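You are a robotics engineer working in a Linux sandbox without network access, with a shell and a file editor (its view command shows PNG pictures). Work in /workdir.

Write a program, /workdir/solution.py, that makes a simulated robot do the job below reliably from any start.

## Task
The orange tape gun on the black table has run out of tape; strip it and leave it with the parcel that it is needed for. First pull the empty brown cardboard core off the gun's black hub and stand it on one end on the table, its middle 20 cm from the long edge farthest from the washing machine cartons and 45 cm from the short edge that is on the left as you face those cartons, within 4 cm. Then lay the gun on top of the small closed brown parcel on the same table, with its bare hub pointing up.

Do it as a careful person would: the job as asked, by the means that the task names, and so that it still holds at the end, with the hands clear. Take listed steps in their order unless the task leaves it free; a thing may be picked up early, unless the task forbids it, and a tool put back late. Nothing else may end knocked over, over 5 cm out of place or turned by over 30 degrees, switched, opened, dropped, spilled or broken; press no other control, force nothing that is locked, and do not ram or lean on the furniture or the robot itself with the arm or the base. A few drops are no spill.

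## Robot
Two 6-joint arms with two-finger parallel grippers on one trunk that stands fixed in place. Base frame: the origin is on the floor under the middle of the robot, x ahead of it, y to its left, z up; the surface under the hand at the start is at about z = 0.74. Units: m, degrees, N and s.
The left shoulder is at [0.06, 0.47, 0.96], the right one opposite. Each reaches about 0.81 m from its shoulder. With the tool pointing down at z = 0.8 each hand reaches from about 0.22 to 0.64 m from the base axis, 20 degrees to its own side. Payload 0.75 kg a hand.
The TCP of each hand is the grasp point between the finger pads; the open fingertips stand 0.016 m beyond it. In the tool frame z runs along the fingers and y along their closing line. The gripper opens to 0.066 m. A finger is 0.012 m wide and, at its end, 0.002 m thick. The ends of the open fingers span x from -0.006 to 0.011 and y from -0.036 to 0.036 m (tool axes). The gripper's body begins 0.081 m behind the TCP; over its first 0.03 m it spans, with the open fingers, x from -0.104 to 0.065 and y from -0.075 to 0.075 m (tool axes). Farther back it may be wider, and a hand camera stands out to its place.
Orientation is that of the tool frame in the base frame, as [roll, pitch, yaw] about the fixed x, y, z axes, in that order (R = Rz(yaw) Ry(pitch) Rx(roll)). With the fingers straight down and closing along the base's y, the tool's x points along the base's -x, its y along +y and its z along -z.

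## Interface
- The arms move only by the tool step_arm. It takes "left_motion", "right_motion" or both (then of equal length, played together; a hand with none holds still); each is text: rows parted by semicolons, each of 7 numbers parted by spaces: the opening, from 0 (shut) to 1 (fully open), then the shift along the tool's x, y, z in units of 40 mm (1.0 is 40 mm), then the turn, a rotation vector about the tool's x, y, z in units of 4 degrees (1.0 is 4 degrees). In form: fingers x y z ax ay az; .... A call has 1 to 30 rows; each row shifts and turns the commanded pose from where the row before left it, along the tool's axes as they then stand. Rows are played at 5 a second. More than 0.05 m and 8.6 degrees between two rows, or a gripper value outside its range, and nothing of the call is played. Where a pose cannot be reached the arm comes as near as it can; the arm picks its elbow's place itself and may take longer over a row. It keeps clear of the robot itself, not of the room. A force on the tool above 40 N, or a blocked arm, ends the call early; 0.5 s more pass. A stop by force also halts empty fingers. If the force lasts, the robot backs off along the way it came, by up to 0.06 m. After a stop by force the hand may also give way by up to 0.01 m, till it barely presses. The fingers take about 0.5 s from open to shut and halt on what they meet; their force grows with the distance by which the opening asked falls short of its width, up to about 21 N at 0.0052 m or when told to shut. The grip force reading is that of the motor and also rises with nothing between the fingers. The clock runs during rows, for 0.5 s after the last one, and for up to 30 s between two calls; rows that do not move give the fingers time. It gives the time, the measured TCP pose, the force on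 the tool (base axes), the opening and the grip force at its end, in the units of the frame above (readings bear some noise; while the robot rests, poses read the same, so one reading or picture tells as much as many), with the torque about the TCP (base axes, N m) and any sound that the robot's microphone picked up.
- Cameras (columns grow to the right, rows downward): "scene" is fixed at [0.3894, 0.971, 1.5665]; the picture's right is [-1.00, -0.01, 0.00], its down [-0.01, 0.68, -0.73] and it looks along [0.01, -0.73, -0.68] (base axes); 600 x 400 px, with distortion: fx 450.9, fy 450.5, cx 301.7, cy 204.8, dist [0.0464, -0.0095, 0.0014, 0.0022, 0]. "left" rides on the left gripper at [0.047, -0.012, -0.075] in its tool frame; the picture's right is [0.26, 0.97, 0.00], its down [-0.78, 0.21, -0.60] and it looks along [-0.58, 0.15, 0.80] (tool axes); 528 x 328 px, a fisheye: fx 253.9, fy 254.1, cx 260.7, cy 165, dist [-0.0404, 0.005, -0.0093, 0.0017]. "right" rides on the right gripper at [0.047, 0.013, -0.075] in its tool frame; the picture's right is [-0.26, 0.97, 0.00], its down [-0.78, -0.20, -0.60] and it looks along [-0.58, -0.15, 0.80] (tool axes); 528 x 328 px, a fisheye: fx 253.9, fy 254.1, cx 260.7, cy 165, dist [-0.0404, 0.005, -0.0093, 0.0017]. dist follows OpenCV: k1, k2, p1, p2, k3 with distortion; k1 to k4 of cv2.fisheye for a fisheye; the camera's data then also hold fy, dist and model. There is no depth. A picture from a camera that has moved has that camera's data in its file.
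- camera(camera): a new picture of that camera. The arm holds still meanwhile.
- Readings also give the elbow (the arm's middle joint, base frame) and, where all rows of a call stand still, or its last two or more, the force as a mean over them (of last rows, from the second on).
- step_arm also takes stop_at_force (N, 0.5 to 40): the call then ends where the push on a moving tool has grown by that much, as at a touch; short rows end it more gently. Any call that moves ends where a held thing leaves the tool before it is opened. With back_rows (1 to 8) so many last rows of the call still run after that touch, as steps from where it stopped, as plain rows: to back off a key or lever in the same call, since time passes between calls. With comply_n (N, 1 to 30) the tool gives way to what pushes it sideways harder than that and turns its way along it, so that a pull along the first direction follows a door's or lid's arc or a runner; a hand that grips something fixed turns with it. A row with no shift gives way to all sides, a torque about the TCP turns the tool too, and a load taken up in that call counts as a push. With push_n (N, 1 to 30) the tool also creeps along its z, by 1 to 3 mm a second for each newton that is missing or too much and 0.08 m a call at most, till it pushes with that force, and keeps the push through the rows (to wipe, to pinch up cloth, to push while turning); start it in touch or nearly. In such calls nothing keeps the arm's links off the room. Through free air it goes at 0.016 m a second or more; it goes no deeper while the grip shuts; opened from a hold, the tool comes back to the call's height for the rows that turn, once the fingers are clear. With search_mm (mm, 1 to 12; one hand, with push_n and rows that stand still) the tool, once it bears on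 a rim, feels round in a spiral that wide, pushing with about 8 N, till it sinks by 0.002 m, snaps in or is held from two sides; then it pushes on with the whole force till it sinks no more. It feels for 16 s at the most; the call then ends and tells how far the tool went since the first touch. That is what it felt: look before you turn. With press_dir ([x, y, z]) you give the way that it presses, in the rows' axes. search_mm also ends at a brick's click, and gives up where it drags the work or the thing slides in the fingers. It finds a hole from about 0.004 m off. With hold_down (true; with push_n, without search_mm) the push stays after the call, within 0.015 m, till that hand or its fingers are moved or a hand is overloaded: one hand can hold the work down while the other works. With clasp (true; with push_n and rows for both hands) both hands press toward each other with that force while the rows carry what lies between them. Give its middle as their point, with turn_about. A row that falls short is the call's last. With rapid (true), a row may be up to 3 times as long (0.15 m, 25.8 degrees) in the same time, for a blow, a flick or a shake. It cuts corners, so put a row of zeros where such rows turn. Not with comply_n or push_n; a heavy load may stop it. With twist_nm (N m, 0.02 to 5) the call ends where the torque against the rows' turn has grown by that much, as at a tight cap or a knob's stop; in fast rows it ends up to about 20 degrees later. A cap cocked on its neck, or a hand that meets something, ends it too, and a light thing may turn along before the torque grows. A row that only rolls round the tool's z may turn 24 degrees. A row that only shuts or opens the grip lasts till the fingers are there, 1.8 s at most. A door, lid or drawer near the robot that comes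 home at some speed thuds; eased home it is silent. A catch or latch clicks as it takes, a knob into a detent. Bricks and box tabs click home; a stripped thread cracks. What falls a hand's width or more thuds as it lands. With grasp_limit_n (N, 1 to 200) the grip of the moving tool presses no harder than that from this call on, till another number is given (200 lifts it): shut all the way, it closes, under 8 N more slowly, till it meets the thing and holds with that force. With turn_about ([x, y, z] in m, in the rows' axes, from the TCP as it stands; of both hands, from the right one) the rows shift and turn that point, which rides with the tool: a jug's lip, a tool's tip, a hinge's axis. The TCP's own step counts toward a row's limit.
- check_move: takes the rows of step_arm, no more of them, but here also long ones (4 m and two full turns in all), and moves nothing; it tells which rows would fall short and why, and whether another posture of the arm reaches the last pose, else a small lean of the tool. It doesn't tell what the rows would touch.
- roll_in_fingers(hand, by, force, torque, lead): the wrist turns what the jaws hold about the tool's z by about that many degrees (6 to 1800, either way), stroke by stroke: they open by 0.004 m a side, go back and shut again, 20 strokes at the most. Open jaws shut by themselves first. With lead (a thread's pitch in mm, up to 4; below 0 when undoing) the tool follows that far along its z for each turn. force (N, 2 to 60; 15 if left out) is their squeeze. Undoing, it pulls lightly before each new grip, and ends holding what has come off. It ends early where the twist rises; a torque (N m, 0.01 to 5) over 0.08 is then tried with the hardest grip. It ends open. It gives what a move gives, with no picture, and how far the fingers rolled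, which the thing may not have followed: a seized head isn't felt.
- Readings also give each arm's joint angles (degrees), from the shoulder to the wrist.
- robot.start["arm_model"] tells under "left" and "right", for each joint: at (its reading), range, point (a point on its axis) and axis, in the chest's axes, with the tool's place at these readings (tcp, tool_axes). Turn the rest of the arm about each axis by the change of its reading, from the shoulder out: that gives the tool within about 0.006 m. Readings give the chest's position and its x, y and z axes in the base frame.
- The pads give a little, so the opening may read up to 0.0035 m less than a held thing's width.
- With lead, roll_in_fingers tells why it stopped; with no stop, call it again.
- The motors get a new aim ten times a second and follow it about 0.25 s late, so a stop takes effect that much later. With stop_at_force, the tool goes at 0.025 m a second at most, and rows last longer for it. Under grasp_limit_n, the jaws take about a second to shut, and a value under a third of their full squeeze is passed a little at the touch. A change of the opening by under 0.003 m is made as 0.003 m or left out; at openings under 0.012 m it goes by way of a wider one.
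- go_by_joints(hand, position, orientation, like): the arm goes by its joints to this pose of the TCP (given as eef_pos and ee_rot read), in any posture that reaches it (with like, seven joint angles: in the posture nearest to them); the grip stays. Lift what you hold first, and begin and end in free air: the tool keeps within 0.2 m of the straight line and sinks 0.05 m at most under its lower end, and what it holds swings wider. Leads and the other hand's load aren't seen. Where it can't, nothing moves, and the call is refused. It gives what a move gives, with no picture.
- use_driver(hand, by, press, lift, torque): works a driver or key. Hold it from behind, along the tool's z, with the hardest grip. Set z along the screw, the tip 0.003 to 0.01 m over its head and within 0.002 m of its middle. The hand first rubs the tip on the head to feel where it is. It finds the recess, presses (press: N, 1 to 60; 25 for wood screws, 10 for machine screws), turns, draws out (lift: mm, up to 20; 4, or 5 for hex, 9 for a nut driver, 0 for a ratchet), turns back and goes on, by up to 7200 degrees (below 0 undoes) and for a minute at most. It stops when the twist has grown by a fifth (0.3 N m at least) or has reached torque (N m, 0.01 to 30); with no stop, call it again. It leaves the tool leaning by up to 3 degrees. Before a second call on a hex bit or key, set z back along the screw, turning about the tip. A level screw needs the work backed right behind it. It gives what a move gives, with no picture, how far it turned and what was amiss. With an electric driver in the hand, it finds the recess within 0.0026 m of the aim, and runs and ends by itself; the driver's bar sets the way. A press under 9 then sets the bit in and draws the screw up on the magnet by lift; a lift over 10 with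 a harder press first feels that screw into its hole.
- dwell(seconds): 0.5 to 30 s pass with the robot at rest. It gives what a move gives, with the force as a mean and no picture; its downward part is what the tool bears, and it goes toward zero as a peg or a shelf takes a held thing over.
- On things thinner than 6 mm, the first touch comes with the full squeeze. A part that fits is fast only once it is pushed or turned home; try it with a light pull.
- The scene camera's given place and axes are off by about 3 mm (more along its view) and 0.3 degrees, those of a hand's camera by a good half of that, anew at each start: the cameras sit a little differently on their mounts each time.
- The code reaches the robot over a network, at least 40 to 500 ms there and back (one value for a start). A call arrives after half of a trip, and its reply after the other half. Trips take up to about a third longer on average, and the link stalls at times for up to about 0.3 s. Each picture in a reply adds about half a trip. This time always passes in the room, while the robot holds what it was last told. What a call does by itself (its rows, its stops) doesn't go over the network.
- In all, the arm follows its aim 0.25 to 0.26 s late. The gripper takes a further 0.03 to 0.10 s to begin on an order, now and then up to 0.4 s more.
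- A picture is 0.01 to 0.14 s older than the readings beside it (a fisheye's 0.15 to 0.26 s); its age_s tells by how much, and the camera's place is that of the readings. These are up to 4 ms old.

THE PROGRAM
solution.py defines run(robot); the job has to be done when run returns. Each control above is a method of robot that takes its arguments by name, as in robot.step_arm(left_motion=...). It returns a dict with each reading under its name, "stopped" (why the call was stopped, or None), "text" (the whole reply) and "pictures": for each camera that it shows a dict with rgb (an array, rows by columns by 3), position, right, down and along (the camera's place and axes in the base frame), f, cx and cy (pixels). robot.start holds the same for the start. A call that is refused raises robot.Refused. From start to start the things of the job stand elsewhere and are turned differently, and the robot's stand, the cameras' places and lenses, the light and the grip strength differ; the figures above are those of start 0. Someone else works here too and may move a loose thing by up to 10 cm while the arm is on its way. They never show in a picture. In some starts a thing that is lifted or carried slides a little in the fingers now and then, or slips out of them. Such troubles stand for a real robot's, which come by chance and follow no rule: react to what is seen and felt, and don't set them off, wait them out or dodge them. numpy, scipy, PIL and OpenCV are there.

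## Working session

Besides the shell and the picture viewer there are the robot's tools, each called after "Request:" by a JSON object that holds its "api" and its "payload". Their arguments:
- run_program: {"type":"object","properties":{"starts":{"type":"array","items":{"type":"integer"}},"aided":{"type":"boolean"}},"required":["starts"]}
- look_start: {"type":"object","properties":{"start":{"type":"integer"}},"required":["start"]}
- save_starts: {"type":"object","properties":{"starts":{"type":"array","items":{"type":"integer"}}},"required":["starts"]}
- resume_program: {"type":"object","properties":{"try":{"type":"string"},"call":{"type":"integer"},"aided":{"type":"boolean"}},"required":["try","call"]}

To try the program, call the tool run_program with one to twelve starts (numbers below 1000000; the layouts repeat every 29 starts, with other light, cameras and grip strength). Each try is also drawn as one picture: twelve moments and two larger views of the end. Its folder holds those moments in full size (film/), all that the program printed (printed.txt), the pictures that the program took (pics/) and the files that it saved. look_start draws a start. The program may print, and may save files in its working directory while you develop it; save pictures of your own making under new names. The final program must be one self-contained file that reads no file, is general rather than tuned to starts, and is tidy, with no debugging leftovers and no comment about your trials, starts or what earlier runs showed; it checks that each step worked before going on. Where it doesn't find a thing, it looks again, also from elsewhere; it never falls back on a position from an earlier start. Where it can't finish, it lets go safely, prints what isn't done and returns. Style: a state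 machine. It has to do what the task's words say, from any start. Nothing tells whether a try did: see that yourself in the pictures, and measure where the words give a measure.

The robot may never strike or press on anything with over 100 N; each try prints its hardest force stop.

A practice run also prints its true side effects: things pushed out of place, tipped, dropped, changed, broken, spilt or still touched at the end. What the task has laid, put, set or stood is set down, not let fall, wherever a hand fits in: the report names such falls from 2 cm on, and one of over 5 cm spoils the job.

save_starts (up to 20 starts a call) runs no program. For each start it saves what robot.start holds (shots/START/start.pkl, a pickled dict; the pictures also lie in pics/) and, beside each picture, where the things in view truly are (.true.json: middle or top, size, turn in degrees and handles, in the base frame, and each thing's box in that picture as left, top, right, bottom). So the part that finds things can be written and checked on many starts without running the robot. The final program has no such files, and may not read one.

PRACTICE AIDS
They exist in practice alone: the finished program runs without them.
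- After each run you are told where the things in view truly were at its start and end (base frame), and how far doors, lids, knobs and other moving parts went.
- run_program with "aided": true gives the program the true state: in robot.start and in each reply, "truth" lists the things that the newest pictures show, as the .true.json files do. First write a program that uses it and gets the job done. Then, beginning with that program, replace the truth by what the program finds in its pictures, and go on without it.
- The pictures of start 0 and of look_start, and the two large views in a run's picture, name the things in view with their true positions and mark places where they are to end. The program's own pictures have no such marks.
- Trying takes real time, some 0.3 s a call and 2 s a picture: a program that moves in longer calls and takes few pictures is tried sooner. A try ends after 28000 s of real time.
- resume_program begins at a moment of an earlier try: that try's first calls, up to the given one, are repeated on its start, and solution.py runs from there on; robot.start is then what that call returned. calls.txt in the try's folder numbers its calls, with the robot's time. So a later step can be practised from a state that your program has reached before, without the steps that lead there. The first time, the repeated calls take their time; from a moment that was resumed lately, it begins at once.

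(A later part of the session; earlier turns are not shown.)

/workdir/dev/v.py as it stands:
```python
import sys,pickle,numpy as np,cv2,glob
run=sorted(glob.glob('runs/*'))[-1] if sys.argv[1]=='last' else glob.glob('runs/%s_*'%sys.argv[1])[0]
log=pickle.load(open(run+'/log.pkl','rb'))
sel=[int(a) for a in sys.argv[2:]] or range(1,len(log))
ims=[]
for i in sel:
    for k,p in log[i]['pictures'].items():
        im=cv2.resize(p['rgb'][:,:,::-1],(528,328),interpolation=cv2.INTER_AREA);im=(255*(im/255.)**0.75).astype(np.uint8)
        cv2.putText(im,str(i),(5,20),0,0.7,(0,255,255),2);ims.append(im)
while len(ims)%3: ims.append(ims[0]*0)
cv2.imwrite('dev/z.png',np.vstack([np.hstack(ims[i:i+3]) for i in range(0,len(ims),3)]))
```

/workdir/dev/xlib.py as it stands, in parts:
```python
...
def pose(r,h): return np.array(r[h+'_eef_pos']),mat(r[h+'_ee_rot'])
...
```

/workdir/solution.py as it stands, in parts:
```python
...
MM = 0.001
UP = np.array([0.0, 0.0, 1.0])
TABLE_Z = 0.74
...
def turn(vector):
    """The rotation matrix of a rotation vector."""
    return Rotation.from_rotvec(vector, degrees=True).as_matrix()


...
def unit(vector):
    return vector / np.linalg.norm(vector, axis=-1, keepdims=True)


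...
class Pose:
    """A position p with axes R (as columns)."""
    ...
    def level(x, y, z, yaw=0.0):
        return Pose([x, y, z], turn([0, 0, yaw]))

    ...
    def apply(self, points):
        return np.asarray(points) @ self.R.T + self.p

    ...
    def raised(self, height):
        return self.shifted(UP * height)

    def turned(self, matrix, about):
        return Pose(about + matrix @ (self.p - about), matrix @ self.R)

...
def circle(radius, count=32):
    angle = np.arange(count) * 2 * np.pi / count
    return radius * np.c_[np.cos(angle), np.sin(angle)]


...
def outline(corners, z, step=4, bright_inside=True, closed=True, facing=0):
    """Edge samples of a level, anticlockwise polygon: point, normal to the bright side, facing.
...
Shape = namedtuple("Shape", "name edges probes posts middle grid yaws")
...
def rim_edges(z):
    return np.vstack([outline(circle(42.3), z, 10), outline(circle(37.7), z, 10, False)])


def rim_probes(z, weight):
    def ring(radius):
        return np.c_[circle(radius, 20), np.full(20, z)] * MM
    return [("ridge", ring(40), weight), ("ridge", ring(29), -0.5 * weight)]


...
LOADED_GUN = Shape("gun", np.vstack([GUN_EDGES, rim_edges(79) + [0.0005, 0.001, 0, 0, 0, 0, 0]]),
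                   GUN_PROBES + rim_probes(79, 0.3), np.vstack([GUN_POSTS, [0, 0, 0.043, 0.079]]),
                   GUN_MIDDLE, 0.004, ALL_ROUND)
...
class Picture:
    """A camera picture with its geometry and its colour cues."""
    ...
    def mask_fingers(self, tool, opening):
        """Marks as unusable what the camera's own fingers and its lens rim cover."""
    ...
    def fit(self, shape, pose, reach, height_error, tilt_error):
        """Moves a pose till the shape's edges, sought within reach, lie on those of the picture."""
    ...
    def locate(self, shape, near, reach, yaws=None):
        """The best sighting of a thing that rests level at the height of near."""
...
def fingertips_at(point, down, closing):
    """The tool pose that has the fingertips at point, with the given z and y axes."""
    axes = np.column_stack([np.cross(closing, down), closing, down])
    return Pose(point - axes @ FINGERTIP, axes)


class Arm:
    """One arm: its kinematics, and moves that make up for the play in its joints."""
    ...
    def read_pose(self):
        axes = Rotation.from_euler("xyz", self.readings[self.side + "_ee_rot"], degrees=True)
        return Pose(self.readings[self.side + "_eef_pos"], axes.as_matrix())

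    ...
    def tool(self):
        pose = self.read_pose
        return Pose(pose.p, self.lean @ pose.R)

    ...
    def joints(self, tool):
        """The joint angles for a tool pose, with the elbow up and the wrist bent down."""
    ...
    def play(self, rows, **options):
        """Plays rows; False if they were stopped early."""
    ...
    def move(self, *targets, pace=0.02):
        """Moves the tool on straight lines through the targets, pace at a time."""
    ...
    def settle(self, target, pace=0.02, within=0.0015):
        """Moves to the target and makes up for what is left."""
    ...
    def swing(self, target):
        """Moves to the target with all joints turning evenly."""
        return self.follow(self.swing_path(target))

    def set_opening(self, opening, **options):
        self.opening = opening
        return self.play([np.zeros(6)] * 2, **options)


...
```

View /workdir/runs/008_start3/film.png

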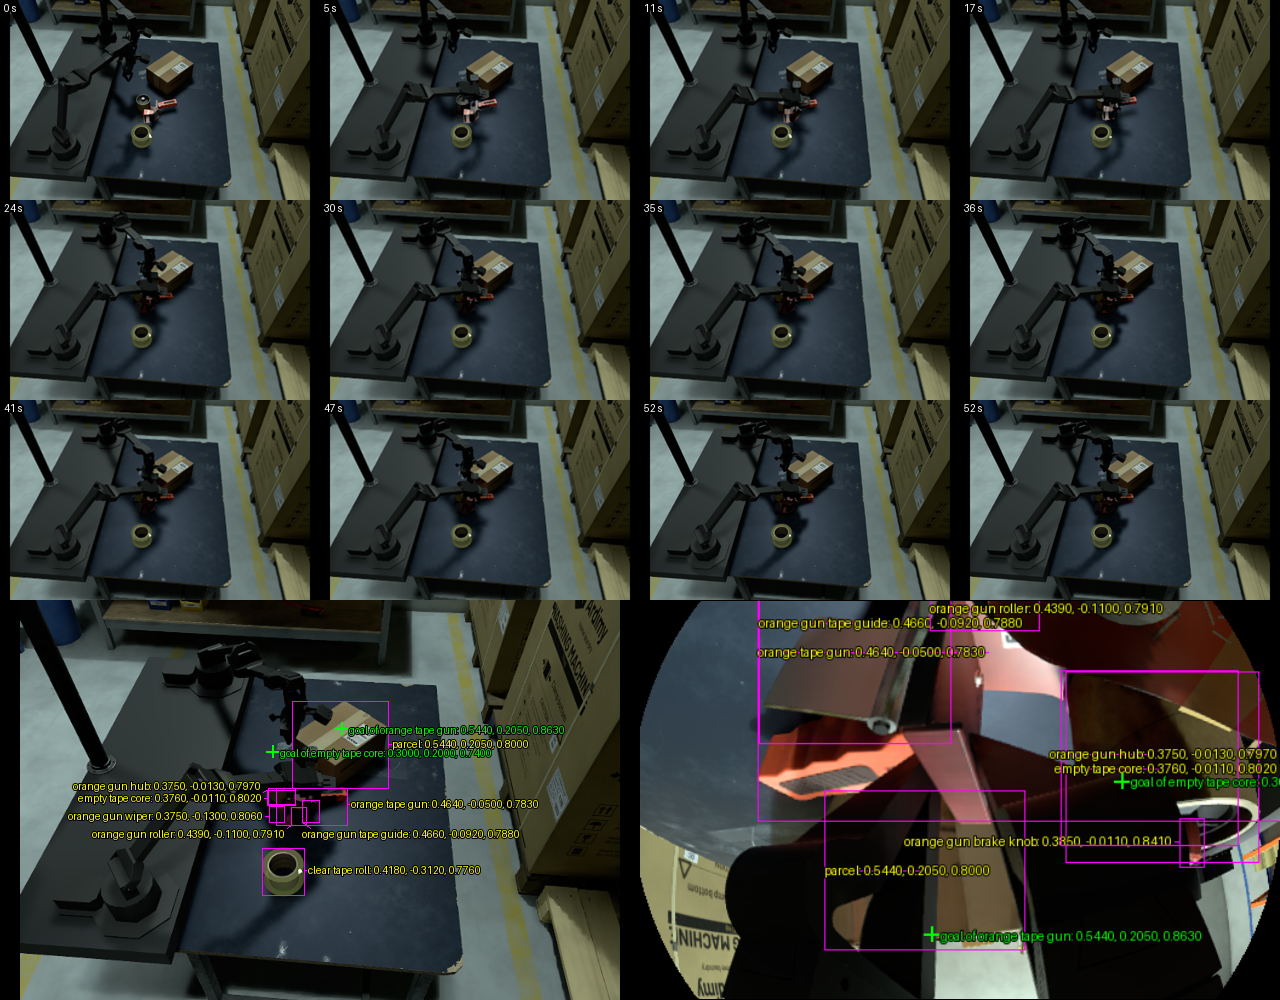

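View /workdir/dev/z.png

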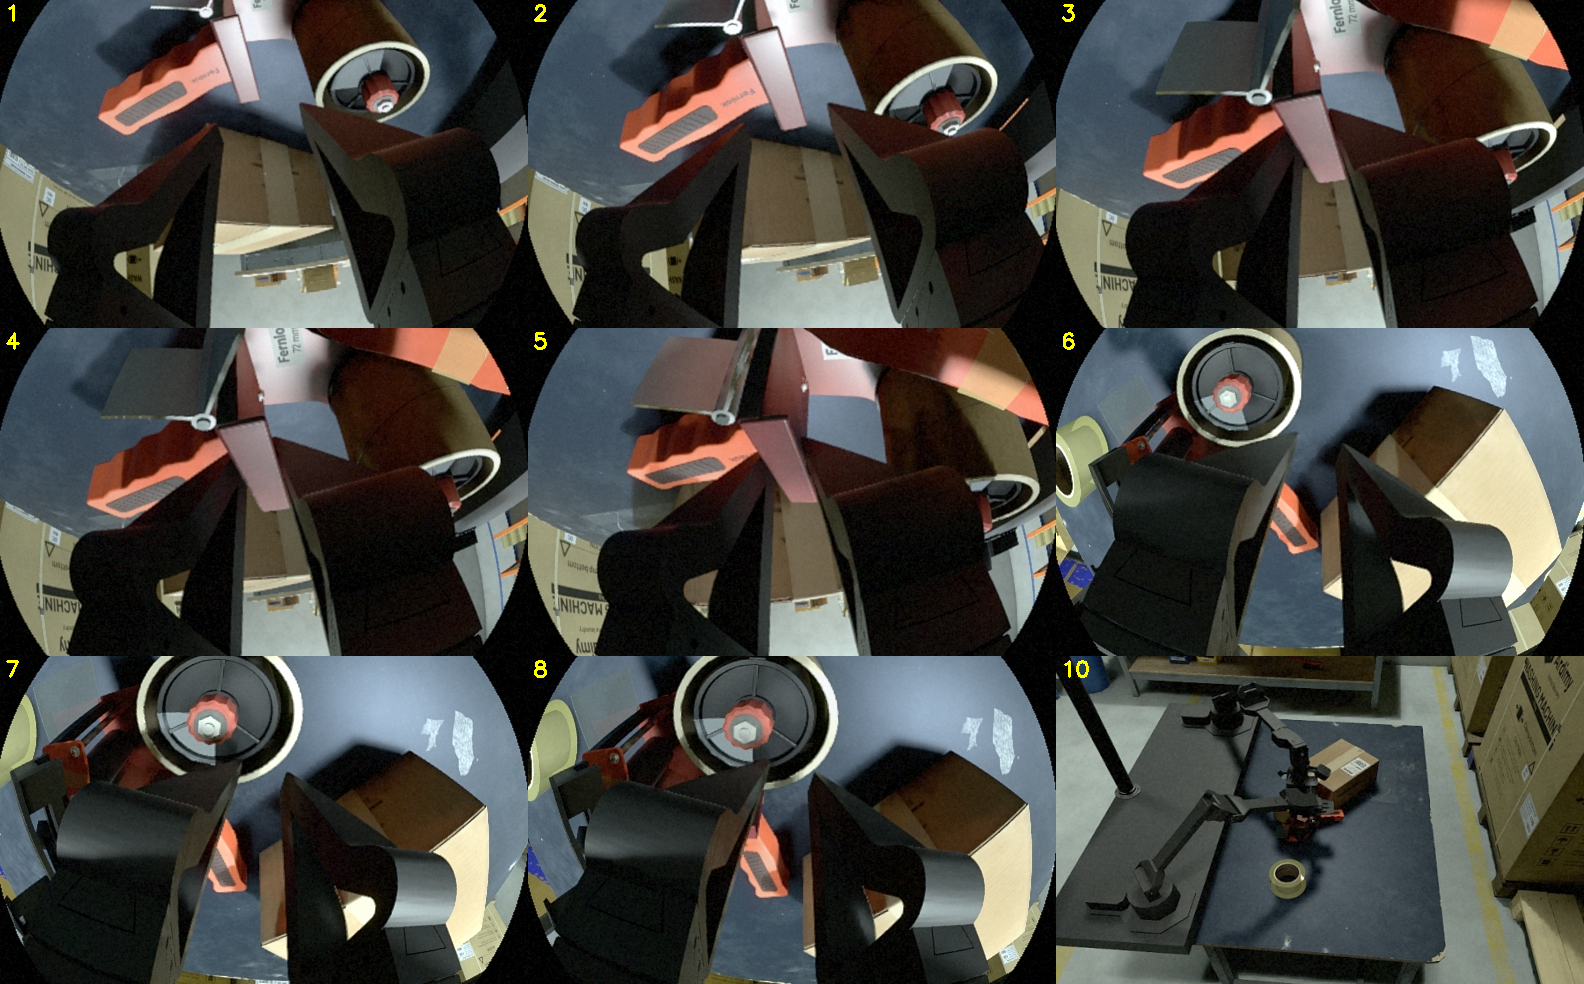

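```bash
cd /workdir; cat > dev/x0.py <<'EOF'
import pickle
np.set_printoptions(precision=1,suppress=True,linewidth=160)
WALL_NORMAL=unit(np.array([.995,.1,0]))
def wall_grip(y,z,lean,sign):
    tip=np.array([86-0.1*(y+25),y,z])*MM
    return fingertips_at(tip,turn(WALL_NORMAL*lean)@-UP,sign*WALL_NORMAL)
def rim_grip(phi,z,sign,r=0.040):
    e=turn([0,0,phi])[:,0]
    return fingertips_at(e*r+UP*z,-UP,sign*e)
RIM=Shape('rim',np.vstack([rim_edges(79),outline(circle(12,12),88.5,10)]),rim_probes(79,1.0),np.array([[0,0,.013,.093]]),np.zeros(3),.002,[0.0])
class X:
    def __init__(s,robot):
        s.robot=robot;s.rd=dict(robot.start);s.L,s.R=Arm(robot,'left',s.rd),Arm(robot,'right',s.rd);s.log=[robot.start]
    def snap(s,a):
        c=s.robot.camera(camera=a.side if a else 'scene');c['state']=dict(s.rd);s.log.append(c)
        if a: c['lean']=a.lean.copy()
        T={t['name']:t for t in c.get('truth',[])}
        print('  TR',len(s.log)-1,[(T[n]['centre'],T[n].get('tilt')) for n in('empty tape core','orange tape gun') if n in T])
        p=Picture(list(c['pictures'].values())[0])
        if a: p.camera=p.camera.turned(a.lean,a.tool.p);p.mask_fingers(a.tool,a.width)
        return p
    def look(s,a,g,level=True,wide=True,shape=None,tilt=6):
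        shape=shape or LOADED_GUN
        p=s.snap(a)
        r=p.locate(shape,g.apply(shape.middle),.04,g.yaw+np.arange(-15,16,5)) if wide else p.fit(shape,p.fit(shape,g,.01,.012,tilt).pose,.004,.012,tilt)
        q=r.pose
        if level: C=q.righting;q=q.turned(C,a.tool.p);a.lean=C@a.lean
        print('look',a.side,q.p*1000,'yaw %.1f tilt %.1f m%.2f s%.2f sp%.1f'%(q.yaw,r.pose.tilt,r.match,r.seen,r.spread*1000))
        return q
    def st(s,t,a,tg): print(t,(a.tool.p-tg.p)*1000,'F',np.array(s.rd[a.side+'_contact_force']),'w',a.width,s.rd['stopped'])
    def save(s): pickle.dump(s.log,open('log.pkl','wb'))
EOF
cat > dev/e5.py <<'EOF'
def run(robot):
    x=X(robot);L,R=x.L,x.R;look,snap,st=x.look,x.snap,x.st
    try:
        g=Picture(robot.start['pictures']['scene']).locate(LOADED_GUN,[.55,-.1,TABLE_Z],.3).pose
        down=turn([30,0,0])@-UP
        H=fingertips_at(np.array([30,-90,84])*MM,down,np.cross(down,[-1,0,0]))
        P=rim_grip(85,.0705,1)
        print(R.joints(g*H),(g*H).R[:,0],L.joints(g*P),(g*P).R[:,0])
        R.swing((g*H).raised(.08));g=look(R,g)
        R.settle((g*H).raised(.03));g=look(R,g,wide=False)
        R.set_opening(0)
        R.settle((g*H).raised(.008),pace=.008);R.move(g*H,pace=.004);st('at',R,g*H)
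        d=R.tool.R.T@unit(np.array([0,.15,-1]))
        R.play([np.zeros(6)]*15,push_n=12,hold_down=True,press_dir=list(d));st('press',R,g*H);print(x.rd['text'][:300]);snap(R)
        L.swing((g*P).raised(.08));st('above',L,(g*P).raised(.08));g=look(L,g)
        L.opening=.018
        L.settle((g*P).raised(.03));g=look(L,g,False,False,RIM,1)
        L.settle((g*P).raised(.012),pace=.006);L.move(g*P,pace=.004);st('at',L,g*P);look(L,g,False,False,RIM,1)
        L.set_opening(0);st('shut',L,g*P);snap(L);snap(None)
        t=L.tool;r0=R.tool;prev=t
        for z in(5,10,15,20,30,45,60,75,95):
            L.play([np.r_[(t.raised(z*MM).p-prev.p)@L.read_pose.R/.04/3,0,0,0]]*3);prev=t.raised(z*MM)
            st('pull %d'%z,L,t);st('   R',R,r0);snap(L)
        snap(None);snap(R)
    finally: x.save()
EOF
cat src/[a-d]_*.py dev/x0.py dev/e5.py > solution.py
```

```text
(no output)
```

Request:
{"api": "run_program", "payload": {"starts": [3], "aided": true}}

```text
start 3: the program ran to its end; ended at 50 s after 44 calls; force stops 1, the hardest at 40 N; side effects: none; picture: runs/009_start3/film.png
truly, at the start (base frame, m): empty tape core middle [0.397, -0.077, 0.783], turned 60.0 degrees; packing table top [0.505, 0.05, 0.74], turned -90.0 degrees; orange tape gun middle [0.487, -0.116, 0.782], turned -90.0 degrees; parcel middle [0.544, 0.205, 0.8], turned 50.0 degrees; orange gun brake knob middle [0.397, -0.078, 0.823], turned to 0.0 degrees (shut 0.0, open 180.0); orange gun hub middle [0.397, -0.079, 0.777], turned to -0.0 degrees (shut 0.0, open 360.0); orange gun wiper middle [0.396, -0.196, 0.782], turned to 0.0 degrees (shut -20.0, open 50.0); orange gun roller middle [0.461, -0.176, 0.782], turned to -0.0 degrees (shut 0.0, open 360.0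); orange gun tape guide middle [0.488, -0.158, 0.786], turned to -0.2 degrees (shut 0.0, open 38.0); clear tape roll middle [0.418, -0.312, 0.776], turned -165.0 degrees
truly, at the end (base frame, m): empty tape core middle [0.4, -0.074, 0.782], turned 65.0 degrees; packing table top [0.505, 0.05, 0.74], turned -90.0 degrees; orange tape gun middle [0.49, -0.113, 0.782], turned -90.0 degrees; parcel middle [0.544, 0.205, 0.8], turned 50.0 degrees; orange gun roller middle [0.464, -0.173, 0.782], turned to -0.1 degrees (shut 0.0, open 360.0); orange gun wiper middle [0.399, -0.193, 0.782], turned to 0.0 degrees (shut -20.0, open 50.0); orange gun tape guide middle [0.491, -0.154, 0.786], turned to -0.2 degrees (shut 0.0, open 38.0); orange gun brake knob middle [0.4, -0.075, 0.823], turned to 0.0 degrees (shut 0.0, open 180.0); orange gun hub spring middle [0.414, -0.044, 0.778], slid to 0.0016 (shut 0.0, open 0.004); orange gun hub middle [0.4, -0.075, 0.777], turned to 4.9 degrees (shut 0.0, open 360.0); clear tape roll middle [0.418, -0.312, 0.776], turned -165.0 degrees
truly, parts that move: orange gun brake knob turns from 0 (shut) to 180 (open) degrees: 0 at the start, 0 to 0 on the way, 0 at the end; orange gun hub turns from 0 (shut) to 360 (open) degrees: -0 at the start, -0 to 4.9 on the way, 4.9 at the end; orange gun wiper turns from -20 (shut) to 50 (open) degrees: 0 at the start, 0 to 0 on the way, 0 at the end; orange gun roller turns from 0 (shut) to 360 (open) degrees: -0 at the start, -0.1 to -0 on the way, -0.1 at the end; orange gun tape guide turns from 0 (shut) to 38 (open) degrees: -0.2 at the start, -0.2 to -0.2 on the way, -0.2 at the end; orange gun hub spring slides from 0 (shut) to 4 (open) mm: 1.6 at the start, 1.6 to 1.6 on the way, 1.6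 at the end
, ([0.49, -0.113, 0.782], 0)]
above [-18.5  30.5 -18.5] F [-4.4  6.9  2.1] w 0.0661 None
  TR 4 [([0.4, -0.075, 0.783], 0), ([0.49, -0.113, 0.782], 0)]
look left [397.2 -80.5 739. ] yaw -1.9 tilt 2.6 m0.86 s0.45 sp1.0
  TR 5 [([0.4, -0.074, 0.782], 0), ([0.49, -0.113, 0.782], 0)]
look left [401.2 -81.5 749.8] yaw -2.1 tilt 0.2 m0.88 s0.41 sp2.0
at [-7.8  8.8  4.9] F [ 2.2 -3.3 -2.4] w 0.0183 stopped in row 7 (left hand): the force on the tool passed its limit at 40 N (the readings are from after the stop); the commanded pose is now the measured one
  TR 6 [([0.4, -0.074, 0.782], 0), ([0.49, -0.113, 0.782], 0)]
look left [398.3 -76.8 739.5] yaw -2.0 tilt 0.1 m0.89 s0.44 sp1.2
shut [-6.9  7.4 16.5] F [-6.8  8.7  0.9] w 0.0 None
  TR 7 [([0.4, -0.074, 0.782], 0), ([0.49, -0.113, 0.782], 0)]
  TR 8 [([0.4, -0.074, 0.782], 0), ([0.49, -0.113, 0.782], 0)]
pull 5 [-0.3  0.4  3.6] F [-6.6 10.6 -0.5] w 0.0 None
   R [0.1 0.4 0.3] F [-3.6 -1.5 -0.2] w 0.0 None
  TR 9 [([0.4, -0.074, 0.782], 0), ([0.49, -0.113, 0.782], 0)]
pull 10 [-1.4  2.3  3.6] F [-4.2  5.1 -1.1] w 0.0 None
   R [0.2 0.5 0.4] F [-3.4 -2.3 -0.1] w 0.0 None
  TR 10 [([0.4, -0.074, 0.782], 0), ([0.49, -0.113, 0.782], 0)]
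pull 15 [-2.1  3.4 -3.6] F [ 1.5 -4.  -6. ] w 0.0 None
   R [0.3 0.5 0.4] F [-2.8 -0.3  0.1] w 0.0 None
  TR 11 [([0.4, -0.074, 0.782], 0), ([0.49, -0.113, 0.782], 0)]
pull 20 [-2.9  4.4  0.4] F [ 2.  -3.  -5.8] w 0.0 None
   R [0.3 0.6 0.5] F [-2.6 -2.   0. ] w 0.0 None
  TR 12 [([0.4, -0.074, 0.782], 0), ([0.49, -0.113, 0.782], 0)]
pull 30 [-2.9  4.5  0.6] F [ 2.2 -2.9 -6.4] w 0.0 None
   R [0.4 0.6 0.5] F [-2.7 -1.1  0.3] w 0.0 None
  TR 13 [([0.4, -0.074, 0.782], 0), ([0.49, -0.113, 0.782], 0)]
pull 45 [-3.3  4.9 10.1] F [ 1.3 -2.6 -7. ] w 0.0 None
   R [0.4 0.7 0.5] F [-2.2 -0.7  0. ] w 0.0 None
  TR 14 [([0.4, -0.074, 0.782], 0), ([0.49, -0.113, 0.782], 0)]
pull 60 [-5.5  8.  21.3] F [-0.9  1.8 -3.9] w 0.0 None
   R [0.4 0.7 0.5] F [-0.6 -1.3 -0.4] w 0.0 None
  TR 15 [([0.4, -0.074, 0.782], 0), ([0.49, -0.113, 0.782], 0)]
pull 75 [-6.3  9.3 35.4] F [ 2.5 -0.8 -6.5] w 0.0 None
   R [0.4 0.7 0.5] F [-1.  -0.4  0.4] w 0.0 None
  TR 16 [([0.4, -0.074, 0.782], 0), ([0.49, -0.113, 0.782], 0)]
pull 95 [-6.5  9.4 40.6] F [ 2.7 -3.9 -6.7] w 0.0 None
   R [0.5 0.7 0.5] F [-1.4 -0.2 -0.5] w 0.0 None
  TR 17 [([0.4, -0.074, 0.782], 0), ([0.49, -0.113, 0.782], 0)]
  TR 18 [([0.4, -0.074, 0.782], 0), ([0.49, -0.113, 0.782], 0)]
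  TR 19 [([0.4, -0.074, 0.782], 0), ([0.49, -0.113, 0.782], 0)]
```

```bash
cd /workdir; head -20 runs/009_start3/printed.txt; python3 dev/v.py 009 3 4 5 6 7 8 9 17 18; cat runs/009_start3/calls.txt | cut -c1-200 | head -40
```

```text
[ 26.8  25.4 105.   41.   42.9  -2.2] [-1.  0.  0.] [-56.6  72.6  11.3  -0.   96.1 -51.6] [-1.   0.1  0. ]
  TR 1 [([0.397, -0.077, 0.783], 0), ([0.487, -0.116, 0.782], 0)]
look right [406.2 -77.9 743.2] yaw -3.5 tilt 1.9 m0.92 s0.81 sp1.0
  TR 2 [([0.397, -0.077, 0.783], 0), ([0.487, -0.116, 0.782], 0)]
look right [406.2 -78.  742. ] yaw -3.6 tilt 0.1 m0.93 s0.72 sp0.7
at [ 0.6 -1.   1.1] F [4.5 2.7 5.6] w 0.0 None
press [3.2 1.7 0.8] F [-1.1 -4.2 16.8] w 0.0 None
time: 14.9
left_eef_pos: [0.3195, 0.1532, 1.0253]
left_ee_rot: [179.4, -0.5, 180.0]
left_contact_force: [0.2, -0.3, -1.0]
left_mean force: [0.02, -0.12, -0.11]
left_torque: [0.02, -0.04, 0.0]
left_width: 0.0661
left_grip_force: 0.1
left_joint angles: [50.6, 10.4, 0.0, 83.2, 0.1, 87.1, 50.6]
left_elb
  TR 3 [([0.4, -0.075, 0.783], 0), ([0.49, -0.113, 0.782], 0)]
above [-18.5  30.5 -18.5] F [-4.4  6.9  2.1] w 0.0661 None
  TR 4 [([0.4, -0.075, 0.783], 0), ([0.49, -0.113, 0.782], 0)]
1 3.0 s step_arm
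2 3.2 s camera
3 5.2 s step_arm
4 5.5 s camera
5 7.2 s step_arm
6 8.6 s step_arm
7 9.8 s step_arm
8 11.2 s step_arm
9 14.9 s step_arm
10 15.2 s camera
11 18.5 s step_arm
12 18.7 s camera
13 20.8 s step_arm
14 22.0 s step_arm
15 23.2 s step_arm
16 23.5 s camera
17 25.1 s step_arm
18 26.9 s step_arm
19 28.1 s step_arm
20 30.6 s step_arm
21 30.9 s camera
22 32.9 s step_arm
23 33.1 s camera
24 33.5 s camera
25 35.0 s step_arm
26 35.2 s camera
27 36.8 s step_arm
28 37.0 s camera
29 38.5 s step_arm
30 38.7 s camera
31 40.2 s step_arm
32 40.4 s camera
33 41.5 s step_arm
34 41.8 s camera
35 43.3 s step_arm
36 43.5 s camera
37 45.0 s step_arm
38 45.3 s camera
39 46.8 s step_arm
40 47.0 s camera
```

View /workdir/dev/z.png

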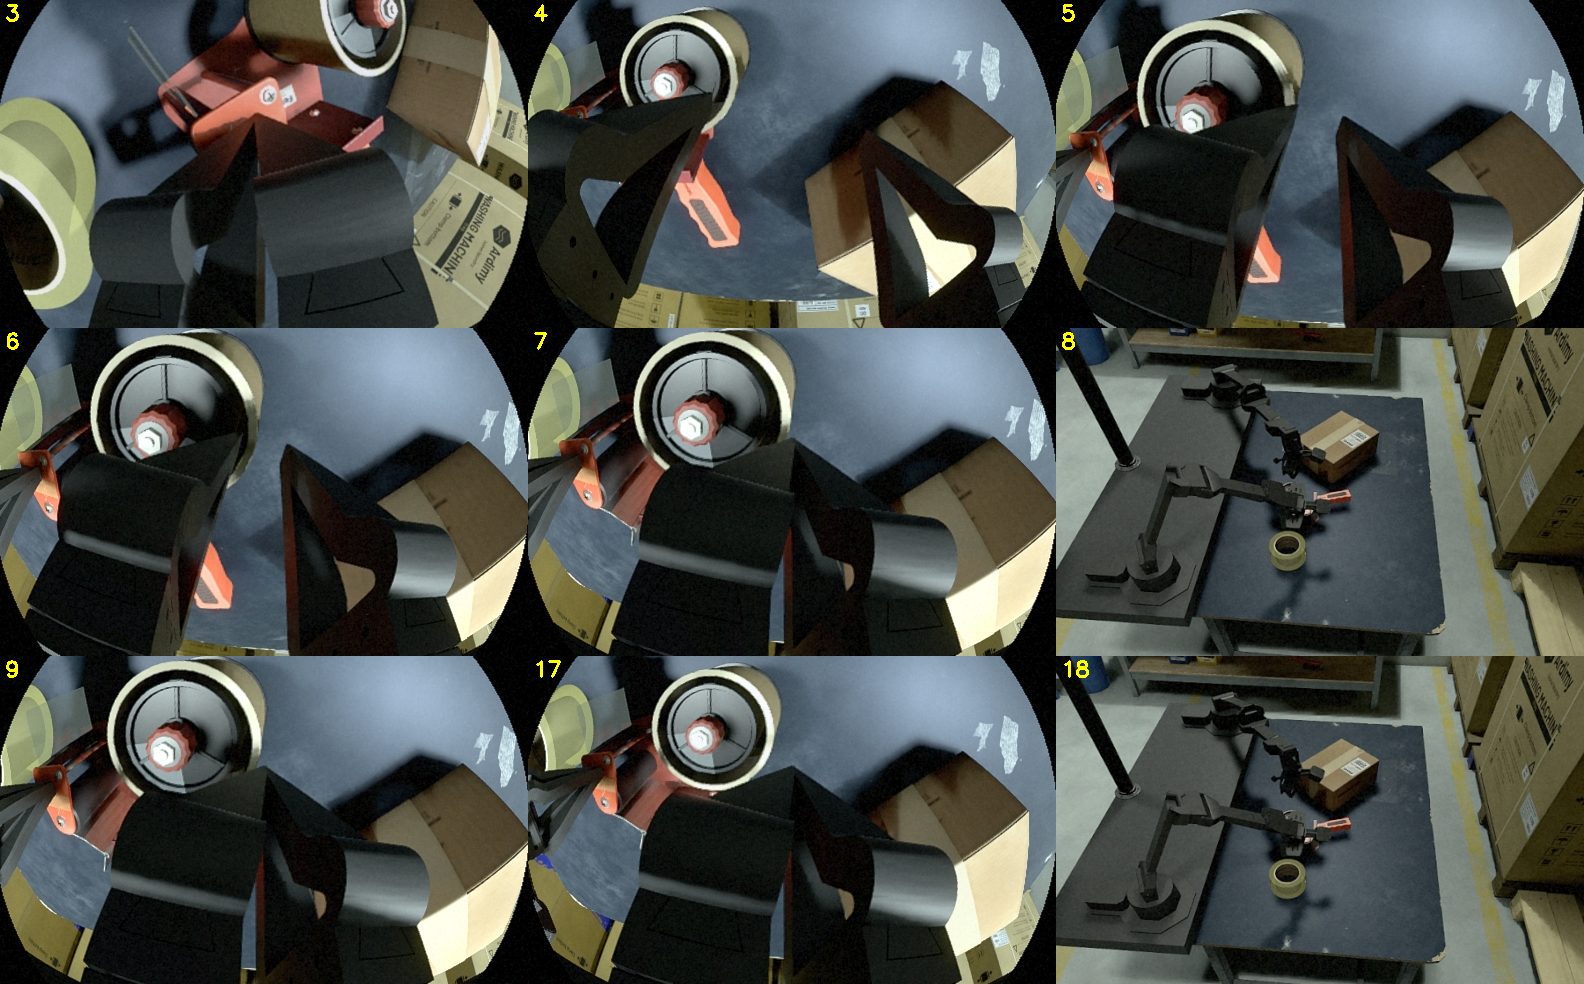

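```bash
cd /workdir; cat > dev/e6.py <<'EOF'
def run(robot):
    x=X(robot);L,R=x.L,x.R;look,snap,st=x.look,x.snap,x.st
    try:
        g=Picture(robot.start['pictures']['scene']).locate(LOADED_GUN,[.55,-.1,TABLE_Z],.3).pose
        H=wall_grip(-28,55,25,-1)
        R.opening=.034
        R.swing((g*H).raised(.07));g=look(R,g)
        R.settle((g*H).raised(.03));g=look(R,g,wide=False)
        R.settle(g*H,pace=.008);st('at',R,g*H)
        R.set_opening(0);st('shut',R,g*H);snap(R)
        t0=R.tool
        W=Pose.level(.36,.02,g.p[2],-25)
        print(R.joints(W*H))
        R.settle(t0.raised(.02),pace=.008,within=.003);st('lift',R,t0.raised(.02))
        R.move((W*H).raised(.02));snap(R);R.move((W*H).raised(-.001),pace=.005);st('down',R,W*H);snap(R)
        R.set_opening(.034);snap(R)
        R.move((W*H).raised(.07));g=look(R,W)
        down=turn([30,0,0])@-UP
        H=fingertips_at(np.array([30,-90,84])*MM,down,np.cross(down,[-1,0,0]))
        P=rim_grip(90,.0705,1)
        print(R.joints(g*H),(g*H).R[:,0],L.joints(g*P),(g*P).R[:,0])
        R.opening=.066
        R.swing((g*H).raised(.06));g=look(R,g)
        R.opening=0
        R.settle((g*H).raised(.012),pace=.008);R.move(g*H,pace=.004);st('at',R,g*H)
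        d=R.tool.R.T@unit(np.array([0,0,-1]))
        R.play([np.zeros(6)]*15,push_n=14,hold_down=True,press_dir=list(d));st('press',R,g*H);snap(R)
        L.swing((g*P).raised(.08));st('above',L,(g*P).raised(.08));g=look(L,g)
        L.opening=.018
        L.settle((g*P).raised(.03));g=look(L,g,False,False,RIM,1)
        L.settle((g*P).raised(.012),pace=.006);L.move(g*P,pace=.004);st('at',L,g*P);look(L,g,False,False,RIM,1)
        L.set_opening(0);st('shut',L,g*P);snap(L);snap(None)
        t=L.tool;r0=R.tool;prev=t
        for z in(5,10,15,20,30,45,60,75,95):
            L.play([np.r_[(t.raised(z*MM).p-prev.p)@L.read_pose.R/.04/3,0,0,0]]*3);prev=t.raised(z*MM)
            st('pull %d'%z,L,t);st('   R',R,r0);snap(L)
        snap(None);snap(R)
    finally: x.save()
EOF
cat src/[a-d]_*.py dev/x0.py dev/e6.py > solution.py
```

```text
(no output)
```

Request:
{"api": "run_program", "payload": {"starts": [3], "aided": true}}

```text
start 3: the program ran to its end; ended at 69 s after 59 calls; force stops 0; side effects: tape gun is still touched; spent core is still touched; picture: runs/010_start3/film.png
truly, at the start (base frame, m): empty tape core middle [0.397, -0.077, 0.783], turned 60.0 degrees; packing table top [0.505, 0.05, 0.74], turned -90.0 degrees; orange tape gun middle [0.487, -0.116, 0.782], turned -90.0 degrees; parcel middle [0.544, 0.205, 0.8], turned 50.0 degrees; orange gun brake knob middle [0.397, -0.078, 0.823], turned to 0.0 degrees (shut 0.0, open 180.0); orange gun hub middle [0.397, -0.079, 0.777], turned to -0.0 degrees (shut 0.0, open 360.0); orange gun wiper middle [0.396, -0.196, 0.782], turned to 0.0 degrees (shut -20.0, open 50.0); orange gun roller middle [0.461, -0.176, 0.782], turned to -0.0 degrees (shut 0.0, open 360.0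); orange gun tape guide middle [0.488, -0.158, 0.786], turned to -0.2 degrees (shut 0.0, open 38.0); clear tape roll middle [0.418, -0.312, 0.776], turned -165.0 degrees
truly, at the end (base frame, m): empty tape core middle [0.352, 0.031, 0.848], turned 39.0 degrees; orange tape gun middle [0.424, -0.036, 0.782], turned -109.0 degrees; parcel middle [0.47, 0.202, 0.8], turned 51.0 degrees; orange gun roller middle [0.379, -0.084, 0.782], turned to -0.1 degrees (shut 0.0, open 360.0); orange gun wiper middle [0.311, -0.082, 0.782], turned to -0.0 degrees (shut -20.0, open 50.0); orange gun tape guide middle [0.411, -0.076, 0.786], turned to -0.2 degrees (shut 0.0, open 38.0); orange gun brake knob middle [0.351, 0.029, 0.823], turned to 0.0 degrees (shut 0.0, open 180.0); orange gun hub spring middle [0.379, 0.052, 0.778], slid to -0.0 (shut 0.0, open 0.004); orange gun hub middle [0.351, 0.029, 0.777], turned to -0.7 degrees (shut 0.0, open 360.0); clear tape roll middle [0.418, -0.312, 0.776], turned -165.0 degrees
truly, parts that move: orange gun brake knob turns from 0 (shut) to 180 (open) degrees: 0 at the start, 0 to 0 on the way, 0 at the end; orange gun hub turns from 0 (shut) to 360 (open) degrees: -0 at the start, -1.5 to 2.2 on the way, -0.7 at the end; orange gun wiper turns from -20 (shut) to 50 (open) degrees: 0 at the start, 0 to 0 on the way, -0 at the end; orange gun roller turns from 0 (shut) to 360 (open) degrees: -0 at the start, -0.1 to -0 on the way, -0.1 at the end; orange gun tape guide turns from 0 (shut) to 38 (open) degrees: -0.2 at the start, -0.2 to -0.2 on the way, -0.2 at the end; orange gun hub spring slides from 0 (shut) to 4 (open) mm: 1.6 at the start, -0 to 3.3 on the way, -0 at the end
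1] F [-5.2 -7.4 20.6] w 0.0 None
  TR 9 [([0.356, 0.026, 0.782], 0), ([0.425, -0.044, 0.782], 0)]
above [ 1.1  1.1 -3.1] F [-11.9  17.6  -1.8] w 0.0661 None
  TR 10 [([0.356, 0.026, 0.782], 0), ([0.425, -0.043, 0.782], 0)]
look left [353.   23.3 739. ] yaw -22.9 tilt 2.4 m0.84 s0.54 sp0.9
  TR 11 [([0.357, 0.026, 0.782], 0), ([0.425, -0.043, 0.782], 0)]
look left [354.7  24.  739.2] yaw -23.0 tilt 0.1 m1.00 s0.52 sp0.8
at [0.7 0.3 3.6] F [ 7.5 -6.8 11.4] w 0.0177 None
  TR 12 [([0.357, 0.026, 0.782], 0), ([0.425, -0.043, 0.782], 0)]
look left [355.   24.1 738.2] yaw -23.1 tilt 0.1 m0.92 s0.45 sp0.8
shut [-0.9 -1.6  3.7] F [0.  1.  8.9] w 0.0035 None
  TR 13 [([0.356, 0.025, 0.783], 0), ([0.425, -0.043, 0.782], 0)]
  TR 14 [([0.356, 0.025, 0.783], 0), ([0.425, -0.043, 0.782], 0)]
pull 5 [0.  1.7 0.1] F [-6.1  7.7  4.2] w 0.0032 None
   R [ 0.1  0.  -0.1] F [-3.4 -4.8 20.7] w 0.0 None
  TR 15 [([0.357, 0.026, 0.782], 0), ([0.426, -0.043, 0.782], 0)]
pull 10 [-0.9  2.9  0.3] F [-9.9 10.7 -3.1] w 0.0035 None
   R [0.1 0.2 0. ] F [-2.8 -4.2 17.8] w 0.0 None
  TR 16 [([0.357, 0.027, 0.783], 0), ([0.426, -0.043, 0.782], 0)]
pull 15 [-2.3  3.2  0.9] F [-8.4 10.  -5.7] w 0.0035 None
   R [0.  0.6 0.2] F [-2.6 -3.8 16.5] w 0.0 None
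  TR 17 [([0.356, 0.027, 0.783], 0), ([0.425, -0.042, 0.782], 0)]
pull 20 [-2.1  3.1  3.6] F [-7.8  9.3 -6.1] w 0.0035 None
   R [0.  0.8 0.1] F [-4.9 -5.2 19.8] w 0.0 None
  TR 18 [([0.356, 0.027, 0.786], 0), ([0.425, -0.041, 0.782], 0)]
pull 30 [-4.5  4.2  5.2] F [-0.1 -2.3 -8. ] w 0.0035 None
   R [-0.3  1.9  0. ] F [-3.5 -3.1 18.9] w 0.0 None
  TR 19 [([0.354, 0.028, 0.787], 0), ([0.424, -0.039, 0.782], 0)]
pull 45 [-6.7  5.2 12.7] F [  0.5  -4.  -12.9] w 0.0035 None
   R [-0.5  2.3  0.1] F [-3.9 -4.4 19.9] w 0.0 None
  TR 20 [([0.352, 0.029, 0.795], 0), ([0.424, -0.037, 0.782], 0)]
pull 60 [-6.8  5.3 26.4] F [  1.4  -5.2 -14. ] w 0.0035 None
   R [-0.5  2.6  0.1] F [-3.9 -3.5 19.6] w 0.0 None
  TR 21 [([0.352, 0.03, 0.809], 0), ([0.424, -0.037, 0.782], 0)]
pull 75 [-7.2  5.5 41.6] F [  0.6  -2.5 -14. ] w 0.0035 None
   R [-0.4  2.7  0.1] F [-4.  -2.6 20. ] w 0.0 None
  TR 22 [([0.351, 0.03, 0.824], 1), ([0.424, -0.036, 0.782], 0)]
pull 95 [-6.9  6.3 65.5] F [-0.9 -0.5 -7.7] w 0.0032 None
   R [-0.3  2.8  0. ] F [-4.  -3.5 19.9] w 0.0 None
  TR 23 [([0.352, 0.031, 0.848], 2), ([0.424, -0.036, 0.782], 0)]
  TR 24 [([0.352, 0.031, 0.848], 2), ([0.424, -0.036, 0.782], 0)]
  TR 25 [([0.352, 0.031, 0.848], 2), ([0.424, -0.036, 0.782], 0)]
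```

```bash
cd /workdir; head -32 runs/010_start3/printed.txt; python3 dev/v.py 010 3 4 5 6 7 9 10 12 13 14 23 24
```

```text
  TR 1 [([0.397, -0.077, 0.783], 0), ([0.487, -0.116, 0.782], 0)]
look right [401.  -72.4 742.9] yaw -3.1 tilt 1.6 m0.87 s0.57 sp0.7
  TR 2 [([0.397, -0.077, 0.783], 0), ([0.487, -0.116, 0.782], 0)]
look right [400.4 -72.2 742.5] yaw -3.2 tilt 0.0 m0.80 s0.38 sp0.6
at [2.  1.3 2. ] F [10.5  6.4 10. ] w 0.0342 None
shut [3.2 0.8 2.3] F [ 5.4  1.5 10.1] w 0.0119 None
  TR 3 [([0.397, -0.078, 0.789], 4), ([0.487, -0.116, 0.783], 4)]
[ 45.1  38.3  84.8  20.6  36.  -39.8]
lift [ 0.6 -0.1 -2.5] F [  1.4   1.5 -13.3] w 0.0122 None
  TR 4 [([0.353, 0.016, 0.803], 3), ([0.422, -0.053, 0.799], 3)]
down [-0.4  1.6  6.9] F [2.  2.5 1.5] w 0.0122 None
  TR 5 [([0.354, 0.018, 0.791], 3), ([0.423, -0.051, 0.787], 3)]
  TR 6 [([0.351, 0.02, 0.782], 0), ([0.42, -0.048, 0.782], 0)]
  TR 7 [([0.351, 0.02, 0.782], 0), ([0.42, -0.048, 0.782], 0)]
look right [355.6  25.4 744. ] yaw -24.5 tilt 1.0 m0.84 s0.55 sp0.8
[ 49.8  21.7 111.   29.7  20.4  49.4] [-0.9  0.4  0. ] [-52.4  40.9  72.1   0.   67.  -27.9] [-0.9  0.4  0. ]
  TR 8 [([0.351, 0.02, 0.782], 0), ([0.42, -0.048, 0.782], 0)]
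look right [357.4  18.1 743.5] yaw -24.8 tilt 0.5 m0.88 s0.76 sp0.9
at [-0.4  0.3  0.8] F [-1.  -1.4  6.7] w 0.0 None
press [4.1 5.6 0.1] F [-5.2 -7.4 20.6] w 0.0 None
  TR 9 [([0.356, 0.026, 0.782], 0), ([0.425, -0.044, 0.782], 0)]
above [ 1.1  1.1 -3.1] F [-11.9  17.6  -1.8] w 0.0661 None
  TR 10 [([0.356, 0.026, 0.782], 0), ([0.425, -0.043, 0.782], 0)]
look left [353.   23.3 739. ] yaw -22.9 tilt 2.4 m0.84 s0.54 sp0.9
  TR 11 [([0.357, 0.026, 0.782], 0), ([0.425, -0.043, 0.782], 0)]
look left [354.7  24.  739.2] yaw -23.0 tilt 0.1 m1.00 s0.52 sp0.8
at [0.7 0.3 3.6] F [ 7.5 -6.8 11.4] w 0.0177 None
  TR 12 [([0.357, 0.026, 0.782], 0), ([0.425, -0.043, 0.782], 0)]
look left [355.   24.1 738.2] yaw -23.1 tilt 0.1 m0.92 s0.45 sp0.8
shut [-0.9 -1.6  3.7] F [0.  1.  8.9] w 0.0035 None
  TR 13 [([0.356, 0.025, 0.783], 0), ([0.425, -0.043, 0.782], 0)]
  TR 14 [([0.356, 0.025, 0.783], 0), ([0.425, -0.043, 0.782], 0)]
```

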